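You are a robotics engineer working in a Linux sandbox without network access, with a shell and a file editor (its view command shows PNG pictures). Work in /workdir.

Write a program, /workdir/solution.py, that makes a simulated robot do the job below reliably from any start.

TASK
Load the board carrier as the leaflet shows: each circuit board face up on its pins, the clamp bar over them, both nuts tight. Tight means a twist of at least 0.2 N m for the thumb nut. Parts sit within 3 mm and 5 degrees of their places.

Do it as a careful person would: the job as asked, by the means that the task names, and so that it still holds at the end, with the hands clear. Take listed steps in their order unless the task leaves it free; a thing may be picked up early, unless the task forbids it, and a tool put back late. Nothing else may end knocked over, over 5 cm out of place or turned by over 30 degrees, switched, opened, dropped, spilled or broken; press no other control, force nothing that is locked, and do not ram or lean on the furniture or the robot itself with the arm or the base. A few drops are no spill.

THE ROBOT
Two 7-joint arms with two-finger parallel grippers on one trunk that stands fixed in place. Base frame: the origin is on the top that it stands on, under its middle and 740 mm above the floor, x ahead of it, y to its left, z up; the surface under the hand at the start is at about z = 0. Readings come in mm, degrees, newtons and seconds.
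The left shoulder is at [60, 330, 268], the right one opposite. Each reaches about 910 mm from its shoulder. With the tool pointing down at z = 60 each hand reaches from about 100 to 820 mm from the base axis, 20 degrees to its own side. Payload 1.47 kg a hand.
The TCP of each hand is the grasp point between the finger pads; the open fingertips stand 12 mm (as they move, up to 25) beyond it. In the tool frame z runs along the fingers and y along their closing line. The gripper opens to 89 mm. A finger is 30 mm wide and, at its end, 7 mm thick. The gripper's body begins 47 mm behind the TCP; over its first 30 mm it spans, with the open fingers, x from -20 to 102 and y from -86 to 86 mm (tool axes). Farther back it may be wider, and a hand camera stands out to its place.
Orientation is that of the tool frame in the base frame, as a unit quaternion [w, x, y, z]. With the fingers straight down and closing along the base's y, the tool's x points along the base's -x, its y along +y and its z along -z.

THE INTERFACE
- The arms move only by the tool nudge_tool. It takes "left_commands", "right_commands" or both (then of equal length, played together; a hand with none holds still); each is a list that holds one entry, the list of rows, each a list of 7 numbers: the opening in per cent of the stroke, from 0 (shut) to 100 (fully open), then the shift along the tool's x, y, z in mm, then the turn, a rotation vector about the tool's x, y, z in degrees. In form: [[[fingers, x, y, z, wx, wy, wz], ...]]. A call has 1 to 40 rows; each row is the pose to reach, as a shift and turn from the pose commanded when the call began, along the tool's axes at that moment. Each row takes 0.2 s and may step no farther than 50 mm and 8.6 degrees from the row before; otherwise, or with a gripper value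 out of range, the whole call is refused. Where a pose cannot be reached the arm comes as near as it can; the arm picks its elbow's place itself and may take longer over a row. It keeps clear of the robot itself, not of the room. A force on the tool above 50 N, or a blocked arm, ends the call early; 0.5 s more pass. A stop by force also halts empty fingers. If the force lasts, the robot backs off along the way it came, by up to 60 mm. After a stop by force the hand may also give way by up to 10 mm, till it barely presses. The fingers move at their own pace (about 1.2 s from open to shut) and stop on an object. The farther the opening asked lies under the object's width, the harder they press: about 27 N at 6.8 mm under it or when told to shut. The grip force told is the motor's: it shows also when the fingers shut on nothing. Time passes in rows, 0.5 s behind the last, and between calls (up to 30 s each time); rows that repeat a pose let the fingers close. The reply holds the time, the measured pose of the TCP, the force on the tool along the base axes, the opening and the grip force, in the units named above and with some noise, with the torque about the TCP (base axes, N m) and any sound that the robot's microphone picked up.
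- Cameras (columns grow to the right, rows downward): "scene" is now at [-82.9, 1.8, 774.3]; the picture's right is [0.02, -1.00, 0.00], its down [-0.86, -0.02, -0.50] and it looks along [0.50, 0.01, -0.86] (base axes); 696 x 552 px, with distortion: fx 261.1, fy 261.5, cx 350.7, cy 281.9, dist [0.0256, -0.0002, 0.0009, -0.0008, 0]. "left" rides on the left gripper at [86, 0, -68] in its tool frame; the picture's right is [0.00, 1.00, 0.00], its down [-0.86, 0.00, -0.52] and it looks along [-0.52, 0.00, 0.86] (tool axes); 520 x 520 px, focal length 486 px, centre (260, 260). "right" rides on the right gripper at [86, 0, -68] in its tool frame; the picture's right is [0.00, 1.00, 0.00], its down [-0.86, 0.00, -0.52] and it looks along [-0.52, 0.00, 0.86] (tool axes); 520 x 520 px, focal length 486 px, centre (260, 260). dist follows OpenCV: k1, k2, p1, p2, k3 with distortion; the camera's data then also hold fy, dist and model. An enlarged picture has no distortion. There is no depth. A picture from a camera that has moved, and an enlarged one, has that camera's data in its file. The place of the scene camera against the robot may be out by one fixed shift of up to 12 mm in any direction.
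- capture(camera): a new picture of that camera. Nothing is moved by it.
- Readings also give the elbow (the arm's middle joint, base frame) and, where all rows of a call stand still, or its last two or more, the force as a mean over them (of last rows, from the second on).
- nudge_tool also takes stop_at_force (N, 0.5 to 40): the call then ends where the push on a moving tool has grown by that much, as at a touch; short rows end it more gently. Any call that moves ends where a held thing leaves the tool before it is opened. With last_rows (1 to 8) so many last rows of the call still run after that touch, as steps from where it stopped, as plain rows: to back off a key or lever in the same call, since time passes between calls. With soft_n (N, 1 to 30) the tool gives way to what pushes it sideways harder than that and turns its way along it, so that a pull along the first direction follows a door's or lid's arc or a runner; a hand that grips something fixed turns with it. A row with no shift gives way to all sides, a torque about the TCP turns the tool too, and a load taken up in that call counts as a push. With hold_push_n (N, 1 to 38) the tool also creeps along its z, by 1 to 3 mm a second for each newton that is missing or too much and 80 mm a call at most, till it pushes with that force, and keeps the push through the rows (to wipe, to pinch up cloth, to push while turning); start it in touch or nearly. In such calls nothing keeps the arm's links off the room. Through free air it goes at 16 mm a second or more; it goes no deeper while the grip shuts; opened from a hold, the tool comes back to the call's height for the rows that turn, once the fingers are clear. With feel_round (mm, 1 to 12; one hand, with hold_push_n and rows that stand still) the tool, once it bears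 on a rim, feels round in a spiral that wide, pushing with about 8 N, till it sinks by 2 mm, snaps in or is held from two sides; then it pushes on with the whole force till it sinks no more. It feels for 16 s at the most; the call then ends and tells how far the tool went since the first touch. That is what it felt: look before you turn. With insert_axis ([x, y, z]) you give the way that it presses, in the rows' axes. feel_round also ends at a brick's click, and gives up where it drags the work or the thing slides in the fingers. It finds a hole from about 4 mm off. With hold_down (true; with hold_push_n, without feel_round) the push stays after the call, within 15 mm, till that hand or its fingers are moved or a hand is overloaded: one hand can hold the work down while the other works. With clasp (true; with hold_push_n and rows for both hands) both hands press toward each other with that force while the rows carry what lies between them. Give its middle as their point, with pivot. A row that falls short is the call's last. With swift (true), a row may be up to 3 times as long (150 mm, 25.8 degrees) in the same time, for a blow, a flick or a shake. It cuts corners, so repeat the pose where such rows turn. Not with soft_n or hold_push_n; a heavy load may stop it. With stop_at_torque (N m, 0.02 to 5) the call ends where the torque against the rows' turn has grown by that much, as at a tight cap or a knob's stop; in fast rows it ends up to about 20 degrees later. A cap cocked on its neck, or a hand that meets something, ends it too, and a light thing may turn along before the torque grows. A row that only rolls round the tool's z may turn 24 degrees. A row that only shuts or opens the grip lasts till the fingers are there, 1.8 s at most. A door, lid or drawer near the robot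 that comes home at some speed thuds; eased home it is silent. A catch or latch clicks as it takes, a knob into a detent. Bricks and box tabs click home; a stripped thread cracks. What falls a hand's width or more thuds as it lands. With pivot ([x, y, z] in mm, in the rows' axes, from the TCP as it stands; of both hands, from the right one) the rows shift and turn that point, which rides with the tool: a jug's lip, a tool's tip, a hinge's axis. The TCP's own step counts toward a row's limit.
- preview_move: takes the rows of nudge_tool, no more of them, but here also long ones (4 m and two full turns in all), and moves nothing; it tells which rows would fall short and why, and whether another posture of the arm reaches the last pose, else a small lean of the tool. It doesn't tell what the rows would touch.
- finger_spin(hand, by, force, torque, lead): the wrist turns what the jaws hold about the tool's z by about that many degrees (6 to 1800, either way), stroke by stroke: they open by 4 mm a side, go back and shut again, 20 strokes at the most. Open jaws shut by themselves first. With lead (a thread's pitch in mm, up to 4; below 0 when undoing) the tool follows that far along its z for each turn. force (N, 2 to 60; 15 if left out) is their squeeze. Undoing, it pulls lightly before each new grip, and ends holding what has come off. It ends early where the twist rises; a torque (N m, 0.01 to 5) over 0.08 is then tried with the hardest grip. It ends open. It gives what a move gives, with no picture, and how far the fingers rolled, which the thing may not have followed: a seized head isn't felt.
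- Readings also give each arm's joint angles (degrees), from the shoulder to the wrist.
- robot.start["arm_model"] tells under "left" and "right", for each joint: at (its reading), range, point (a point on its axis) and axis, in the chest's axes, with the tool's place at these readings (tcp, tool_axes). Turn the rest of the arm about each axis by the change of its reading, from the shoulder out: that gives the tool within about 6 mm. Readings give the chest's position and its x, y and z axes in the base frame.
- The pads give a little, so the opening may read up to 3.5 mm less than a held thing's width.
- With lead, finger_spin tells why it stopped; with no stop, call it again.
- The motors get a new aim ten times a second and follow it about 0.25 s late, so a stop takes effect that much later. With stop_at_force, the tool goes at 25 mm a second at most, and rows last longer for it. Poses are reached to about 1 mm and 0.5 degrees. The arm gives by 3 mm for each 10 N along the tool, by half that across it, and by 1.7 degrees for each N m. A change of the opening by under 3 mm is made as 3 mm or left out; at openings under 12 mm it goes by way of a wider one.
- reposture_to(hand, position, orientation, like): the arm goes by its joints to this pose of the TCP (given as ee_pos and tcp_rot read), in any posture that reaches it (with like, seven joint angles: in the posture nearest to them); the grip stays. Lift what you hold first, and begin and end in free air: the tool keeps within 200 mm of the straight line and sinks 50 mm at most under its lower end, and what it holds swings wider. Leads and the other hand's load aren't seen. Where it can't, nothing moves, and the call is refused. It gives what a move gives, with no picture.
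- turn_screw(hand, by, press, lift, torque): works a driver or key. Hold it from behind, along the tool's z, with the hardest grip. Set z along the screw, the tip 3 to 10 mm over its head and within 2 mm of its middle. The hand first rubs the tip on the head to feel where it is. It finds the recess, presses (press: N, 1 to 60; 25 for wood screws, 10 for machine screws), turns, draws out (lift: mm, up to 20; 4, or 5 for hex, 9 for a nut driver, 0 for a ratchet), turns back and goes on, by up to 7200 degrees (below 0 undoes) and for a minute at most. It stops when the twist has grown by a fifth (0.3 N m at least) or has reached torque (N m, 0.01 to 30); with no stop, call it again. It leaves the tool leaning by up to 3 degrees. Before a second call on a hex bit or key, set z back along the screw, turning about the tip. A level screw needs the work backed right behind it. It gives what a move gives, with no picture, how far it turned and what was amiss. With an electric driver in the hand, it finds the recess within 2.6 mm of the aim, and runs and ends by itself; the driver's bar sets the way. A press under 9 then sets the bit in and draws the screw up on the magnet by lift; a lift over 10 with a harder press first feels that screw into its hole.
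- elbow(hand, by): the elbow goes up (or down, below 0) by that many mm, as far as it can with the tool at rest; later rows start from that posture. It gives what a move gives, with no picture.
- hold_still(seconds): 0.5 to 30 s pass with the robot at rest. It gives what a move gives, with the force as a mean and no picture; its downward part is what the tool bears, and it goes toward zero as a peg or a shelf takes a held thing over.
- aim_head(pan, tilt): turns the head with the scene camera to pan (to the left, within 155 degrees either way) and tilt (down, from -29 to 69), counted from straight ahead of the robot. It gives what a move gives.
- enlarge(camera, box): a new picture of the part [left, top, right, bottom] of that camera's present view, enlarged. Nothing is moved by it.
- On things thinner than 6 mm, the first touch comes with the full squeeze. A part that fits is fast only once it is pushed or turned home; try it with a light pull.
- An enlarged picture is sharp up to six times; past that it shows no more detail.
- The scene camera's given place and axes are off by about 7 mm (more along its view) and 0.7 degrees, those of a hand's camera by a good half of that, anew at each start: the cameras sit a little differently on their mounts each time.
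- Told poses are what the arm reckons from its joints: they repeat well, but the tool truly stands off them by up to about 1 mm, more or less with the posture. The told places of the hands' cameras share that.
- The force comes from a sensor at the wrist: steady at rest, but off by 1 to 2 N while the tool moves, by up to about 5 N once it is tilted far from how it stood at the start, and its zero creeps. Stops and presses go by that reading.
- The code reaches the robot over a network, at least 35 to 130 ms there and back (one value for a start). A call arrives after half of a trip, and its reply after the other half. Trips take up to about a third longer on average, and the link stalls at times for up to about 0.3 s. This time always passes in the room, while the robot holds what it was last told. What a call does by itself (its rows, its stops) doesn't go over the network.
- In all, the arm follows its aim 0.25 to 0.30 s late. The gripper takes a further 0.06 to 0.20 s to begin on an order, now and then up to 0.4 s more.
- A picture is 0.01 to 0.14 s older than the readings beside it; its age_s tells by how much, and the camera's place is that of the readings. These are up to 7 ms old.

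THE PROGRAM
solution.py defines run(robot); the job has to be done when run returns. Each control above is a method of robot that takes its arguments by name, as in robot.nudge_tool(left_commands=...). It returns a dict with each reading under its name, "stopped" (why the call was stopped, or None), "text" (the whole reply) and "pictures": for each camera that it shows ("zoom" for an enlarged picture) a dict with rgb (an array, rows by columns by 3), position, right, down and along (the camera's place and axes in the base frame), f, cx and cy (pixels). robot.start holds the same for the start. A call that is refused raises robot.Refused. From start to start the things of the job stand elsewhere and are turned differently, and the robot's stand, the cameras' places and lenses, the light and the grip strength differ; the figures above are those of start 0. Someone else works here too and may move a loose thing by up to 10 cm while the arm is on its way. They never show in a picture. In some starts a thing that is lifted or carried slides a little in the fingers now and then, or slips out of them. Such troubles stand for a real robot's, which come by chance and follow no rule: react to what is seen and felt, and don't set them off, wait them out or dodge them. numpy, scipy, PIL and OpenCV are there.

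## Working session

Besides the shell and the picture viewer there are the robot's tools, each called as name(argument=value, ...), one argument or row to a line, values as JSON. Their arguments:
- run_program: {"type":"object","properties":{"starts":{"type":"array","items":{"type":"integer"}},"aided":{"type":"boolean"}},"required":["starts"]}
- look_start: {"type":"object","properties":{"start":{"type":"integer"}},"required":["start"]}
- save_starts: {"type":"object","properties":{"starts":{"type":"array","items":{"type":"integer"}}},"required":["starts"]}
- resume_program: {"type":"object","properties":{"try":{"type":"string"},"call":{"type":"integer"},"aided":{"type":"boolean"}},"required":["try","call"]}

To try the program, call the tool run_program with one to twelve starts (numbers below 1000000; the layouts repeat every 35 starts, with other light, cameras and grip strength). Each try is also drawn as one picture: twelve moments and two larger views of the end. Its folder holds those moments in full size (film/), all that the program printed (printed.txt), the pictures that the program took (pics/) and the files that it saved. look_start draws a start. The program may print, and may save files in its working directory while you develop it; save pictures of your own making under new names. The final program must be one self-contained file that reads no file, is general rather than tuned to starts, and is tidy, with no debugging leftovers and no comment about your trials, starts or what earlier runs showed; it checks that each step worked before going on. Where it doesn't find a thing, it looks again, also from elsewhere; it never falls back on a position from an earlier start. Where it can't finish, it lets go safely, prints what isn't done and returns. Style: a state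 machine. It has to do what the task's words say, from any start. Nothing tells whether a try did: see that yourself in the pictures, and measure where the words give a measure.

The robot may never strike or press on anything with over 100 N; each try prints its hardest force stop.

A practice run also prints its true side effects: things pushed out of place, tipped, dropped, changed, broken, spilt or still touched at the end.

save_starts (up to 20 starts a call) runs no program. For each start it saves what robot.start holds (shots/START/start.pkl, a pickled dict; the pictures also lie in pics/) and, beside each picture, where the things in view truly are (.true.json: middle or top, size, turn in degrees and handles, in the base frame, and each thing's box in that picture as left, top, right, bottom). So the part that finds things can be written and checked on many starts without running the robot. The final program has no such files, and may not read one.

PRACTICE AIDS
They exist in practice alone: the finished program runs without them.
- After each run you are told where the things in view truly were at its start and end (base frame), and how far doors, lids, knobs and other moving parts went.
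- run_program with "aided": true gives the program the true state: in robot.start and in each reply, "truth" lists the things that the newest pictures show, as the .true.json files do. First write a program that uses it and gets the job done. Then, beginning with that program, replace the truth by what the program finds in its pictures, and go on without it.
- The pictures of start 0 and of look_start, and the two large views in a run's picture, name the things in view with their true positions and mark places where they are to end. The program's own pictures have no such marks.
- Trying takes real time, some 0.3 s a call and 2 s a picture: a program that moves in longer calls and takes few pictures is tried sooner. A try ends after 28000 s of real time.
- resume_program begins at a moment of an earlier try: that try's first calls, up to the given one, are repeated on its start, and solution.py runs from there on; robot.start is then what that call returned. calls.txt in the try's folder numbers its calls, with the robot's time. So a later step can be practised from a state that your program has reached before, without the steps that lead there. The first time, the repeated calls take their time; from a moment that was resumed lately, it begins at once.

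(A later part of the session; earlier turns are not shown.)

```bash
cd /workdir; ls; wc -l dev/p*.py dev/x8.py dev/dbg.py
```

```text
dev
dev_ctx4
dev_ctx5
m0.png
m1.png
m2.png
pics
runs
shots
solution.py
start0
tab.py
v.png
v2.png
  270 dev/p1.py
  290 dev/p2.py
  390 dev/p3.py
  804 dev/p4.py
   59 dev/x8.py
   71 dev/dbg.py
 1884 total
```

```bash
cd /workdir; cat dev/p1.py
```

```text
"""Load the board carrier: eight circuit boards on their pins, the clamp bar, two thumb nuts.

Things are found by matching edge models to the pictures. The scene camera gives the overview;
the hand cameras, calibrated on the carrier, guide each grasp and each fit. Arm postures are
planned against a sphere model of the robot, the leaflet and the cabinet beside the bench.
Lengths are in mm, angles in degrees, and poses are 4 x 4 matrices.
"""
from copy import copy
from dataclasses import dataclass, replace
from enum import Enum, auto
from itertools import product
from operator import itemgetter

import cv2
import numpy as np
from scipy.ndimage import map_coordinates, maximum_filter
from scipy.optimize import linear_sum_assignment
from scipy.spatial.transform import Rotation


# ---------------------------------------------------------------- poses

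def turn(vector):
    """The rotation matrix of a rotation vector."""
    return cv2.Rodrigues(np.radians(np.asarray(vector, float)))[0]


def pose_at(x=0.0, y=0.0, z=0.0, yaw=0.0):
    pose = np.eye(4)
    pose[:3, :3], pose[:3, 3] = turn([0, 0, yaw]), (x, y, z)
    return pose


def turned(vector):
    pose = np.eye(4)
    pose[:3, :3] = turn(vector)
    return pose


def inverse(pose):
    return np.linalg.inv(pose)


def carry(pose, points):
    return np.asarray(points, float) @ pose[:3, :3].T + pose[:3, 3]


def as_step(pose):
    """Shift and rotation vector of a pose."""
    return np.r_[pose[:3, 3], Rotation.from_matrix(pose[:3, :3]).as_rotvec(degrees=True)]


def stepped(pose, step):
    """The pose shifted, and turned about its own origin, along the base axes."""
    moved = pose.copy()
    moved[:3, 3] += step[:3]
    moved[:3, :3] = turn(step[3:]) @ pose[:3, :3]
    return moved


def raised(pose, by):
    return pose_at(z=by) @ pose


def yaw_of(pose):
    return float(np.degrees(np.arctan2(pose[1, 0], pose[0, 0])))


def tilt_of(pose):
    return float(np.degrees(np.arccos(np.clip(abs(pose[2, 2]), 0, 1))))


def level(pose, z):
    return pose_at(pose[0, 3], pose[1, 3], z, yaw_of(pose))


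def apart(a, b):
    """The distance between two poses, seen from above."""
    return float(np.linalg.norm(a[:2, 3] - b[:2, 3]))


def wrap(angle):
    return (angle + 180.0) % 360.0 - 180.0


FINGERS_DOWN = turned([0, 180, 0])


# ---------------------------------------------------------------- the things of the job

PLATE_TOP, PAD_TOP, PIN_TOP, STUD_TOP, STUD_OFFSET = 11.0, 21.0, 29.5, 41.0, 146.0
REST_PLATE, REST_TOP, REST_CELL = 4.0, 15.0, (85, 95)
PAD_INSET, REST_INSET = (8, 2), (12, 16)    # by how much a pad and a block of a rest are smaller than their board
BOARD_THICK, BAR_THICK = 1.6, 12.0
NUT_TALL, HEAD_TALL, HEAD_RADIUS, COLLAR_RADIUS = 18.0, 12.0, 13.6, 9.5
CARRIER_SIZE = (320, 184)
BENCH_WIDE, BENCH_NEAR, BENCH_FAR = 1150.0, 60.0, 750.0
LEAFLET_WIDE, LEAFLET_LONG, LEAFLET_DEEP, LEAFLET_TALL, LEAFLET_RISE = 420.0, 305.0, 195.0, 267.0, 60.0
BOARD_SIZES = {'narrow': (34, 72), 'large': (50, 72), 'small': (34, 50), 'square': (50, 50)}

# The leaflet's steps 2 and 3: kind of board, middle of its pad on the carrier, and the side of its
# rest (1 on the left, -1 on the right).
PADS = [('narrow', -109, 43, 1), ('large', -39, 43, -1), ('small', 31, 32, 1), ('square', 101, 32, 1),
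        ('square', -101, -32, -1), ('narrow', -31, -43, -1), ('large', 39, -43, 1), ('small', 109, -32, -1)]

# An edge sample is a row: place, outward direction, +1 if the outside is brighter, height of the
# side wall under it, colour channel, widest search that can't mistake it, least contrast.
GREEN, REDNESS, RED = range(3)
PLACE, OUTWARD, SIGN, WALL, CHANNEL, LIMIT, CONTRAST = slice(0, 3), slice(3, 5), 5, 6, 7, 8, 9


def edges(points, outward, z, sign, channel, wall=0.0, limit=99.0, contrast=8.0):
    rows = np.zeros((len(points), 10))
    rows[:, :2], rows[:, 2], rows[:, OUTWARD] = points, z, outward
    rows[:, SIGN:] = sign, wall, channel, limit, contrast
    return rows


def rectangle(middle, size, spacing, least=3, **look):
    rows = []
    for outward in np.array([(1, 0), (-1, 0), (0, 1), (0, -1)]):
        along = np.abs(outward[::-1])
        length = float(along @ size)
        steps = np.linspace(-1, 1, max(least, int(length / spacing))) * (length / 2 - 2.5)
        points = np.add(middle, outward * size / 2) + steps[:, None] * along
        rows.append(edges(points, outward, **look))
    return np.vstack(rows)


def circle(middle, radius, count, **look):
    angles = np.arange(count) * 2 * np.pi / count
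    outward = np.c_[np.cos(angles), np.sin(angles)]
    return edges(middle + radius * outward, outward, **look)


def placed(rows, pose):
    rows = rows.copy()
    rows[:, PLACE] = carry(pose, rows[:, PLACE])
    rows[:, OUTWARD] = rows[:, OUTWARD] @ pose[:2, :2].T
    return rows


def board_holes(wide, long):
    return (9.4 - wide / 2, long / 2 - 8.75), (wide / 2 - 8.95, 19.05 - long / 2)


def board_outline(wide, long):
    return rectangle((0, 0.15), (wide, long - 0.3), 3.5, z=0, sign=-1, channel=REDNESS, wall=2.0)


def board_edges(wide, long):
    """Outline, the rings round the two holes and the row of contacts."""
    gold, (big, small) = dict(z=0, sign=-1, channel=GREEN), board_holes(wide, long)
    count = int((wide - 8) / 3.2)
    pitch = (wide - 8.15) / count
    row = np.c_[(np.arange(count) - (count - 1) / 2) * pitch + 0.2, np.full(count, -long / 2)]
    return np.vstack([
        board_outline(wide, long), circle(big, 4.45, 16, **gold), circle(small, 3.5, 14, **gold),
        edges(row + (0, 9.95), (0, 1), **gold),
        edges(row + (0, 2.05), (0, -1), limit=1.3, **gold),
        edges(row + (0.3 * pitch, 6), (1, 0), limit=0.9, **gold),
        edges(row + (-0.3 * pitch, 6), (-1, 0), limit=0.9, **gold)])


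@dataclass
class Shape:
    """A thing's edge model. Its frame lies in the middle of its top."""
    edges: np.ndarray
    size: tuple = (0, 0, 0)
    period: float = 360.0       # it looks the same after this turn; 0 if round
    grain: float = 1.5          # mm a pixel at which it is searched for
    doubts: tuple = (0,)        # turns by which a search may be out

    def outline(self, camera):
        """The edges that show from this place in the shape's frame."""
        return self.edges

    def corners(self, margin=0.0):
        x, y, z = self.size
        return np.array([(i * (x / 2 + margin), j * (y / 2 + margin), -k * z)
                         for i in (-1, 1) for j in (-1, 1) for k in (0, 1)])

    def underside(self):
        x, y, z = self.size
        return np.array(list(product(np.linspace(-x / 2, x / 2, x // 5), np.linspace(-y / 2, y / 2, y // 5), [-z])))


class LyingNut(Shape):
    """A nut on its side. What shows is its dark head, less what the bright collar hides."""
    body = pose_at(-HEAD_TALL / 2, 0, -HEAD_RADIUS) @ turned([0, -90, 0])   # the nut's own frame

    def __init__(self):
        super().__init__(self.outline(np.array([0, 0, 1e4])), (12, 26, 2 * HEAD_RADIUS),
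                         grain=2.0, doubts=tuple(range(0, 360, 30)))

    def outline(self, camera):
        mask, z = np.zeros((256, 256), np.uint8), -HEAD_RADIUS
        drums = [(HEAD_RADIUS, (0, -HEAD_TALL), 1)]
        if carry(inverse(self.body), camera)[2] < -HEAD_TALL:
            drums.append((COLLAR_RADIUS, (-HEAD_TALL, -NUT_TALL), 0))
        for radius, ends, value in drums:
            rays = carry(self.body, np.vstack([circle((0, 0), radius, 36, z=end, sign=1, channel=RED)[:, PLACE]
                                               for end in ends])) - camera
            flat = camera[:2] + rays[:, :2] * (z - camera[2]) / rays[:, 2:]
            cv2.fillConvexPoly(mask, cv2.convexHull(np.round(4 * flat + 128).astype(np.int32)), value)
        cells = np.vstack(cv2.findContours(mask, cv2.RETR_LIST, cv2.CHAIN_APPROX_NONE)[0])[::6, 0]
        slopes = np.stack(np.gradient(cv2.GaussianBlur(np.float32(mask), (0, 0), 3))[::-1], -1)
        outward = -slopes[cells[:, 1], cells[:, 0]]
        outward /= np.linalg.norm(outward, axis=1, keepdims=True) + 1e-9
        return edges((cells - 128) / 4, outward, z, sign=1, channel=RED)


SHAPES = {}
for kind, size in BOARD_SIZES.items():
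    SHAPES[kind] = Shape(board_edges(*size), (*size, BOARD_THICK), doubts=(0, 180))
    SHAPES[f'{kind} overturned'] = Shape(board_outline(*size), (*size, BOARD_THICK), period=180)
SHAPES['bar'] = Shape(np.vstack(
    [rectangle((0, 0), (320, 27.75), 5, least=16, z=0, sign=-1, channel=GREEN)]
    + [circle((x, 0), 3.75, 16, z=0, sign=1, channel=GREEN) for x in (-STUD_OFFSET, STUD_OFFSET)]),
    (320, 28, BAR_THICK), period=180, grain=2.5)
SHAPES['nut'] = Shape(np.vstack([
    circle((0, 0), HEAD_RADIUS, 40, z=0, sign=1, channel=RED, wall=12),
    circle((0, 0), 3.3, 20, z=0, sign=1, channel=RED, limit=1.3, contrast=3)]),
    (26, 26, NUT_TALL), period=0, grain=2.0)
SHAPES['nut overturned'] = replace(SHAPES['nut'], edges=np.vstack([
    circle((0, 0), HEAD_RADIUS, 24, z=HEAD_TALL - NUT_TALL, sign=1, channel=RED, wall=HEAD_TALL),
    circle((0, 0), COLLAR_RADIUS, 30, z=0, sign=-1, channel=RED), circle((0, 0), 3.3, 16, z=0, sign=1, channel=RED)]))
SHAPES['nut on its side'] = LyingNut()
LEAFLET = Shape(rectangle((0, LEAFLET_LONG / 2), (LEAFLET_WIDE, LEAFLET_LONG), 8,
                          z=0, sign=-1, channel=GREEN), (LEAFLET_WIDE, LEAFLET_LONG, 0))
BAR_SEAT = pose_at(z=PAD_TOP + BOARD_THICK + BAR_THICK - PLATE_TOP)


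def pad_seat(index):
    """Where a board belongs, in the carrier's frame (the middle of the plate's top)."""
    _, x, y, _ = PADS[index]
    return pose_at(x, y + np.sign(y), PAD_TOP + BOARD_THICK - PLATE_TOP, 0 if y > 0 else 180)


def nut_seat(side):
    return pose_at(side * STUD_OFFSET, 0, NUT_TALL) @ BAR_SEAT


def carrier_shape(loaded=()):
    """The carrier as it looks with boards on these pads. Once it is full, the bar may hide its middle."""
    full = len(loaded) == len(PADS)
    rows = [rectangle((0, 0), (318.8, 182.8), 3 if full else 10, z=-1.1, sign=-1, channel=GREEN)]
    for index, (kind, x, y, _) in enumerate(PADS):
        if index in loaded:
            rows.append(placed(SHAPES[kind].edges[::3], pad_seat(index)))
        else:
            rows.append(rectangle((x, y), np.subtract(BOARD_SIZES[kind], PAD_INSET), 3.5, z=PAD_TOP - PLATE_TOP,
                                  sign=1, channel=GREEN, wall=PAD_TOP - PLATE_TOP))
    rows = np.vstack(rows)
    return Shape(rows[np.abs(rows[:, 1]) > 22] if full else rows, (*CARRIER_SIZE, PLATE_TOP),
                 grain=3.0, doubts=(0, 180))


class Ground:
    """The bench and the things on it, as boxes: the pose of each one's top, and its size."""

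    def __init__(self, boxes):
        self.frames = inverse(np.array([pose for pose, _ in boxes]))
        self.halves = np.array([size for _, size in boxes])[:, None] / 2 + 1

    def depth(self, points):
        """How deep the deepest of these points lies in the ground; below 0 if all are over it."""
        local = points @ self.frames[:, :3, :3].transpose(0, 2, 1) + self.frames[:, None, :3, 3]
        inside = np.all(np.abs(local[..., :2]) < self.halves, axis=-1)
        return -local[inside, 2].min(initial=points[:, 2].min())
```

```bash
cd /workdir; cat dev/p2.py
```

```text
# ---------------------------------------------------------------- seeing

# How far a fit may take a thing from where it is expected: shift and turn along its level axes.
LEVEL = (20, 20, 0.02, 0.01, 0.01, 20)
RESTING = (20, 20, 0.7, 0.1, 0.1, 20)
SCENE = (20, 20, 10, 0.7, 0.7, 20)
ANYHOW = (20, 20, 8, 12, 12, 20)
BLEED = np.array([0.35, -0.35, 0.35])   # pixels by which light spreads over an edge, by channel


class View:
    """A picture, its camera's pose, and the parts of it that are hidden."""

    def __init__(self, picture, correction=np.eye(4)):
        told = np.eye(4)
        axes = np.c_[picture['right'], picture['down'], picture['along']]
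        told[:3, :3], told[:3, 3] = Rotation.from_matrix(axes).as_matrix(), picture['position']
        self.told, self.camera = told, told @ correction
        self.focal = np.array([picture['f'], picture.get('fy', picture['f'])])
        self.centre = np.array([picture['cx'], picture['cy']]) - 0.5
        self.lens = picture.get('dist')
        rgb = cv2.GaussianBlur(np.asarray(picture['rgb'], np.float32), (0, 0), 0.7)
        self.channels = [rgb[..., 1].copy(), rgb[..., 0] - 1.6 * rgb[..., 1], rgb[..., 0].copy()]
        self.clear = np.zeros(rgb.shape[:2], np.uint8)
        self.clear[3:-3, 3:-3] = 1

    def project(self, points):
        local = (points - self.camera[:3, 3]) @ self.camera[:3, :3]
        flat = local[..., :2] / np.maximum(local[..., 2:], 1.0)
        if self.lens is not None:
            k1, k2, p1, p2, k3 = self.lens
            x, y = np.moveaxis(np.clip(flat, -2.5, 2.5), -1, 0)
            r2 = x * x + y * y
            gain = 1 + k1 * r2 + k2 * r2 ** 2 + k3 * r2 ** 3
            flat = np.stack([x * gain + 2 * p1 * x * y + p2 * (r2 + 2 * x * x),
                             y * gain + p1 * (r2 + 2 * y * y) + 2 * p2 * x * y], -1)
        return flat * self.focal + self.centre

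    def hide(self, corners):
        """Ignore from now on what lies behind the convex body with these corners."""
        pixels = np.clip(self.project(corners), -5000, 5000).astype(np.int32)
        cv2.fillConvexPoly(self.clear, cv2.convexHull(pixels), 0)

    def without(self, bodies):
        """A copy of the view in which these bodies are hidden too."""
        view = copy(self)
        view.clear = self.clear.copy()
        for corners in bodies:
            view.hide(corners)
        return view

    def shows(self, points):
        pixels = np.round(self.project(points)).astype(int)
        columns = np.clip(pixels[..., 0], 0, self.clear.shape[1] - 1)
        return self.clear[np.clip(pixels[..., 1], 0, self.clear.shape[0] - 1), columns] > 0

    def from_above(self, channel, points):
        """The channel's values at a grid of points, and which of them are in view."""
        pixels = self.project(points).astype(np.float32)
        rows, columns = pixels.shape[0] // 2, pixels.shape[1] // 2
        stride = np.linalg.norm(pixels[rows, columns] - pixels[rows, columns - 1])
        image = cv2.GaussianBlur(self.channels[channel], (0, 0), float(np.clip(stride / 2.5, 0.3, 6)))
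        return (cv2.remap(image, pixels, None, cv2.INTER_LINEAR, borderMode=cv2.BORDER_REPLICATE),
                cv2.remap(self.clear, pixels, None, cv2.INTER_NEAREST))

    def match(self, shape, pose, reach):
        """Look for each edge sample within `reach` mm of where the pose puts it.

        Gives, for the samples in view: their places, the pixels that they move across their edge
        for each mm, how many pixels away the edge is, and whether one was there at all.
        """
        rows = shape.outline(carry(inverse(pose), self.camera[:3, 3]))
        points = carry(pose, rows[:, PLACE])
        outward = rows[:, OUTWARD] @ pose[:3, :2].T
        facing = np.einsum('ij,ij->i', self.camera[:3, 3] - points, outward) > 0
        points = points - np.outer(facing * rows[:, WALL], pose[:3, 2])
        pixels = self.project(points)
        slopes = np.stack([self.project(points + 0.1 * axis) - pixels for axis in np.eye(3)], -1) * 10
        along = np.einsum('ijk,ik->ij', slopes, np.cross(pose[:3, 2], outward))
        along /= np.linalg.norm(along, axis=1, keepdims=True) + 1e-9
        across = along[:, ::-1] * (1, -1)
        rate = np.einsum('ij,ijk->ik', across, slopes)
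        scale = np.einsum('ij,ij->i', rate, outward)
        way = (np.sign(scale) * rows[:, SIGN])[:, None]
        across, rate, scale = across * way, rate * way, np.abs(scale)
        use = self.shows(points) & (rows[:, LIMIT] >= reach) & (rows[:, LIMIT] * scale > 1.6)
        rows, points, pixels, along, across, rate, scale = (
            a[use] for a in (rows, points, pixels, along, across, rate, scale))

        radius = np.clip(reach * scale, 1.5, 45)
        steps = np.arange(-2 * np.ceil(radius.max(initial=2)) - 2, 2 * np.ceil(radius.max(initial=2)) + 3) / 2
        profile = np.zeros((len(rows), len(steps)))
        for channel, image in enumerate(self.channels):
            mine = rows[:, CHANNEL] == channel
            for aside in (-1, 0, 1) if mine.any() else ():
                at = (pixels[mine] + aside * along[mine])[:, None] + steps[:, None] * across[mine, None]
                profile[mine] += map_coordinates(image, [at[..., 1], at[..., 0]], order=1, mode='nearest') / 3
        rise, steps = profile[:, 2:] - profile[:, :-2], steps[1:-1]
        before, here, after = rise[:, :-2], rise[:, 1:-1], rise[:, 2:]
        distance = np.abs(steps[1:-1]) / radius[:, None]
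        peaks = (here >= before) & (here > after) & (distance <= 1) & (here > rows[:, [CONTRAST]] / 2)
        best = np.arange(len(rows)), np.argmax(peaks * here * (1 - 0.5 * distance ** 2), axis=1)
        bend = np.minimum(before[best] - 2 * here[best] + after[best], -1e-6)
        offset = steps[1:-1][best[1]] + np.clip(0.25 * (before[best] - after[best]) / bend, -0.5, 0.5)
        return points, rate, offset + BLEED[rows[:, CHANNEL].astype(int)], peaks[best]


def motion_rates(points, rate, pivot):
    """How the edges move in the picture with a shift and a turn about the pivot."""
    return np.c_[rate, np.radians(np.cross(points - pivot, rate))]


def robust_step(rates, offsets, spread, so_far):
    """The step that best explains the offsets, unmoved by strays and held back by `spread`."""
    step, prior = np.zeros(rates.shape[1]), 1 / np.square(spread)
    for _ in range(5):
        misses = offsets - rates @ step
        width = max(0.5, 1.5 * np.median(np.abs(misses)))
        weights = 1 / (width ** 2 + misses ** 2)
        step = np.linalg.solve((rates.T * weights) @ rates + np.diag(prior),
                               (rates.T * weights) @ offsets - prior * so_far)
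    return step


def reaches(first):
    return [first] + [r for r in (9, 6, 4, 2.5, 1.8, 1.25, 0.85, 0.7) if r < first]


@dataclass
class Sighting:
    pose: np.ndarray
    score: float    # the share of the edges in view that lie where they should
    seen: float     # the share of all edges that are in view


def judge(shape, pose, views):
    good = count = 0
    for view in views:
        _, _, offsets, found = view.match(shape, pose, 0.7)
        good, count = good + np.sum(found & (np.abs(offsets) < 1.5)), count + len(found)
    points = carry(pose, shape.edges[:, PLACE])
    seen = np.any([view.shows(points) for view in views], axis=0).mean()
    return Sighting(pose, good / max(count, 1), float(seen))


def fit(shape, pose, views, spread, reach=4.0):
    """Move a pose until the shape's edges lie on those in the views."""
    total, heading = np.zeros(6), np.kron(np.eye(2), turn([0, 0, yaw_of(pose)]))
    for distance in reaches(reach):
        rates, offsets = [], []
        for view in views:
            points, rate, offset, found = view.match(shape, pose, distance)
            rates.append(motion_rates(points[found], rate[found], pose[:3, 3]))
            offsets.append(offset[found])
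        if sum(map(len, offsets)) < 10:
            return Sighting(pose, 0.0, 0.0)
        step = robust_step(np.vstack(rates) @ heading, np.concatenate(offsets), spread, total)
        pose, total = stepped(pose, heading @ step), total + step
    return judge(shape, pose, views)


def calibrate(shape, pose, views, spread, mount_spread, wobble):
    """Fit a thing's pose and the mounting error of the camera that took all the views.

    `wobble` is how much each view's told pose may be out besides. Gives the sighting and the
    correction, which multiplies the camera's told pose from the right.
    """
    spread = np.r_[spread, mount_spread, np.tile(wobble, len(views))]
    total = np.zeros(len(spread))

    def correction(step):
        return stepped(np.eye(4), step)

    for distance in reaches(10.0):
        rates, offsets = [], []
        for index, view in enumerate(views):
            points, rate, offset, found = view.match(shape, pose, distance)
            points, rate, axes = points[found], rate[found], view.camera[:3, :3]
            block = np.zeros((len(points), len(spread)))
            block[:, :6] = motion_rates(points, rate, pose[:3, 3])
            block[:, 6:12] = -motion_rates((points - view.camera[:3, 3]) @ axes, rate @ axes, 0)
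            block[:, 12 + 6 * index:18 + 6 * index] = block[:, 6:12]
            rates.append(block)
            offsets.append(offset[found])
        if sum(map(len, offsets)) < 30:
            return Sighting(pose, 0.0, 0.0), np.eye(4)
        step = robust_step(np.vstack(rates), np.concatenate(offsets), spread, total)
        pose, total = stepped(pose, step[:6]), total + step
        for view, own in zip(views, total[12:].reshape(-1, 6)):
            view.camera = view.told @ correction(total[6:12] + own)
    return judge(shape, pose, views), correction(total[6:12])


def grid(region, z, grain):
    """Points over the region (x from, x to, y from, y to); columns run along x, rows along y."""
    x, y = np.meshgrid(np.arange(region[0], region[1], grain), np.arange(region[2], region[3], grain))
    return np.stack([x, y, np.full(x.shape, z)], -1)


def around(pose, radius):
    x, y = pose[:2, 3]
    return x - radius, x + radius, y - radius, y + radius


def edge_directions(views, channel, points):
    """The direction of the edges at a grid of points, with a length up to 1 for strong ones."""
    total, count = np.zeros(points.shape[:2] + (2,), np.float32), 0
    for view in views:
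        image, clear = view.from_above(channel, points)
        clear = cv2.erode(clear, np.ones((3, 3)))[..., None]
        slope = np.stack(np.gradient(cv2.GaussianBlur(image, (0, 0), 0.8))[::-1], -1)
        total += clear * slope / (np.linalg.norm(slope, axis=-1, keepdims=True) + 7)
        count = count + clear
    return cv2.GaussianBlur(total / np.maximum(count, 1), (0, 0), 0.8)


def guesses(shape, views, region, z, count, yaws=None):
    """The level poses in the region at which the shape's edges match the views best."""
    rows, grain = shape.edges[shape.edges[:, LIMIT] > 5], shape.grain
    half = int(np.linalg.norm(rows[:, :2], axis=1).max() / grain) + 2
    height = z + np.mean(rows[:, 2] - rows[:, WALL] / 2)
    points = grid(np.add(region, np.array([-1, 1, -1, 1]) * half * grain), height, grain)
    channels = sorted(set(rows[:, CHANNEL].astype(int)))
    field = np.concatenate([edge_directions(views, channel, points) for channel in channels], -1)
    if yaws is None:
        yaws = np.arange(0, max(shape.period, 1), min(6.0, 190 / half))
    scores = []
    for yaw in yaws:
        spun = placed(rows, pose_at(yaw=yaw))
        cells = np.round(spun[:, :2] / grain).astype(int) + half
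        template = np.zeros((2 * half + 1, 2 * half + 1, field.shape[2]), np.float32)
        for axis in (0, 1):
            layer = 2 * np.searchsorted(channels, rows[:, CHANNEL]) + axis
            np.add.at(template, (cells[:, 1], cells[:, 0], layer), spun[:, 3 + axis] * rows[:, SIGN])
        scores.append(cv2.matchTemplate(field, template, cv2.TM_CCORR) / len(rows))
    best, which = np.max(scores, axis=0), np.argmax(scores, axis=0)
    peaks = np.argwhere((best == maximum_filter(best, 11)) & (best > 0.08))
    peaks = sorted(map(tuple, peaks), key=lambda cell: -best[cell])[:count]
    return [pose_at(*points[row + half, column + half, :2], z, yaws[which[row, column]])
            for row, column in peaks]


def search(shape, views, region, z, spread=LEVEL, count=3, yaws=None):
    """Sightings of a shape in a region, the best first."""
    found = [fit(shape, start @ pose_at(yaw=yaw), views, spread, 6.0)
             for start in guesses(shape, views, region, z, count, yaws) for yaw in shape.doubts]
    distinct = []
    for sighting in sorted(found, key=lambda s: -s.score * min(1.0, s.seen + 0.3)):
        if all(apart(sighting.pose, other.pose) > 24 for other in distinct):
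            distinct.append(sighting)
    return distinct


def red_patches(shape, view):
    """The poses, at any tilt, in which a board would cover one of the red patches of a hand's view."""
    red = np.uint8(view.channels[GREEN] < 0.3 * view.channels[RED] - 20) & view.clear
    patches, _ = cv2.findContours(cv2.morphologyEx(red, cv2.MORPH_CLOSE, np.ones((5, 5))),
                                  cv2.RETR_EXTERNAL, cv2.CHAIN_APPROX_SIMPLE)
    for patch in sorted(patches, key=cv2.contourArea)[-3:]:
        hull = cv2.convexHull(patch)
        if cv2.contourArea(patch) > 400 and len(hull) > 3:
            rays = (cv2.approxPolyN(np.float32(hull), 4).reshape(4, 2) - view.centre) / view.focal
            for first in range(4):
                _, turns, shifts, _ = cv2.solvePnPGeneric(shape.corners()[[0, 2, 6, 4]], np.roll(rays, first, axis=0),
                                                          np.eye(3), None, flags=cv2.SOLVEPNP_IPPE)
                for vector, shift in zip(turns, shifts):
                    pose = view.camera @ stepped(np.eye(4), np.r_[shift[:, 0], np.degrees(vector[:, 0])])
                    if pose[2, 2] > 0.3 and -30 < pose[2, 3] < 80:
                        yield pose


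def find_leaflet(view, region):
    """The leaflet's pose, from the middle of its lower edge; None if it isn't seen."""
    foot = Shape(LEAFLET.edges[LEAFLET.edges[:, 1] < 45], grain=3.0)
    starts = guesses(foot, [view], region, 0.0, 8, np.arange(-135, -44, 1.5))
    found = [fit(LEAFLET, start @ turned([LEAFLET_RISE, 0, 0]), [view],
                 np.array([30, 30, 2, 1, 1, 10]), 20.0) for start in starts]
    best = max(found, key=lambda s: s.score, default=None)
    return best.pose if best and best.score > 0.55 else None


def find_bench_edge(view):
    """The y of the bench's left edge, where the cabinet stands; None if it isn't seen."""
    points = grid((400, 720, 420, 860), 0.0, 2.0)
    image, _ = view.from_above(GREEN, points)
    fall = -np.median(np.gradient(np.log(cv2.GaussianBlur(image, (0, 0), 1.5) + 10), axis=0), axis=1)
    clear = np.flatnonzero(fall > max(0.025, 0.6 * fall.max()))
    return float(points[clear[0], 0, 1]) if len(clear) else None
```

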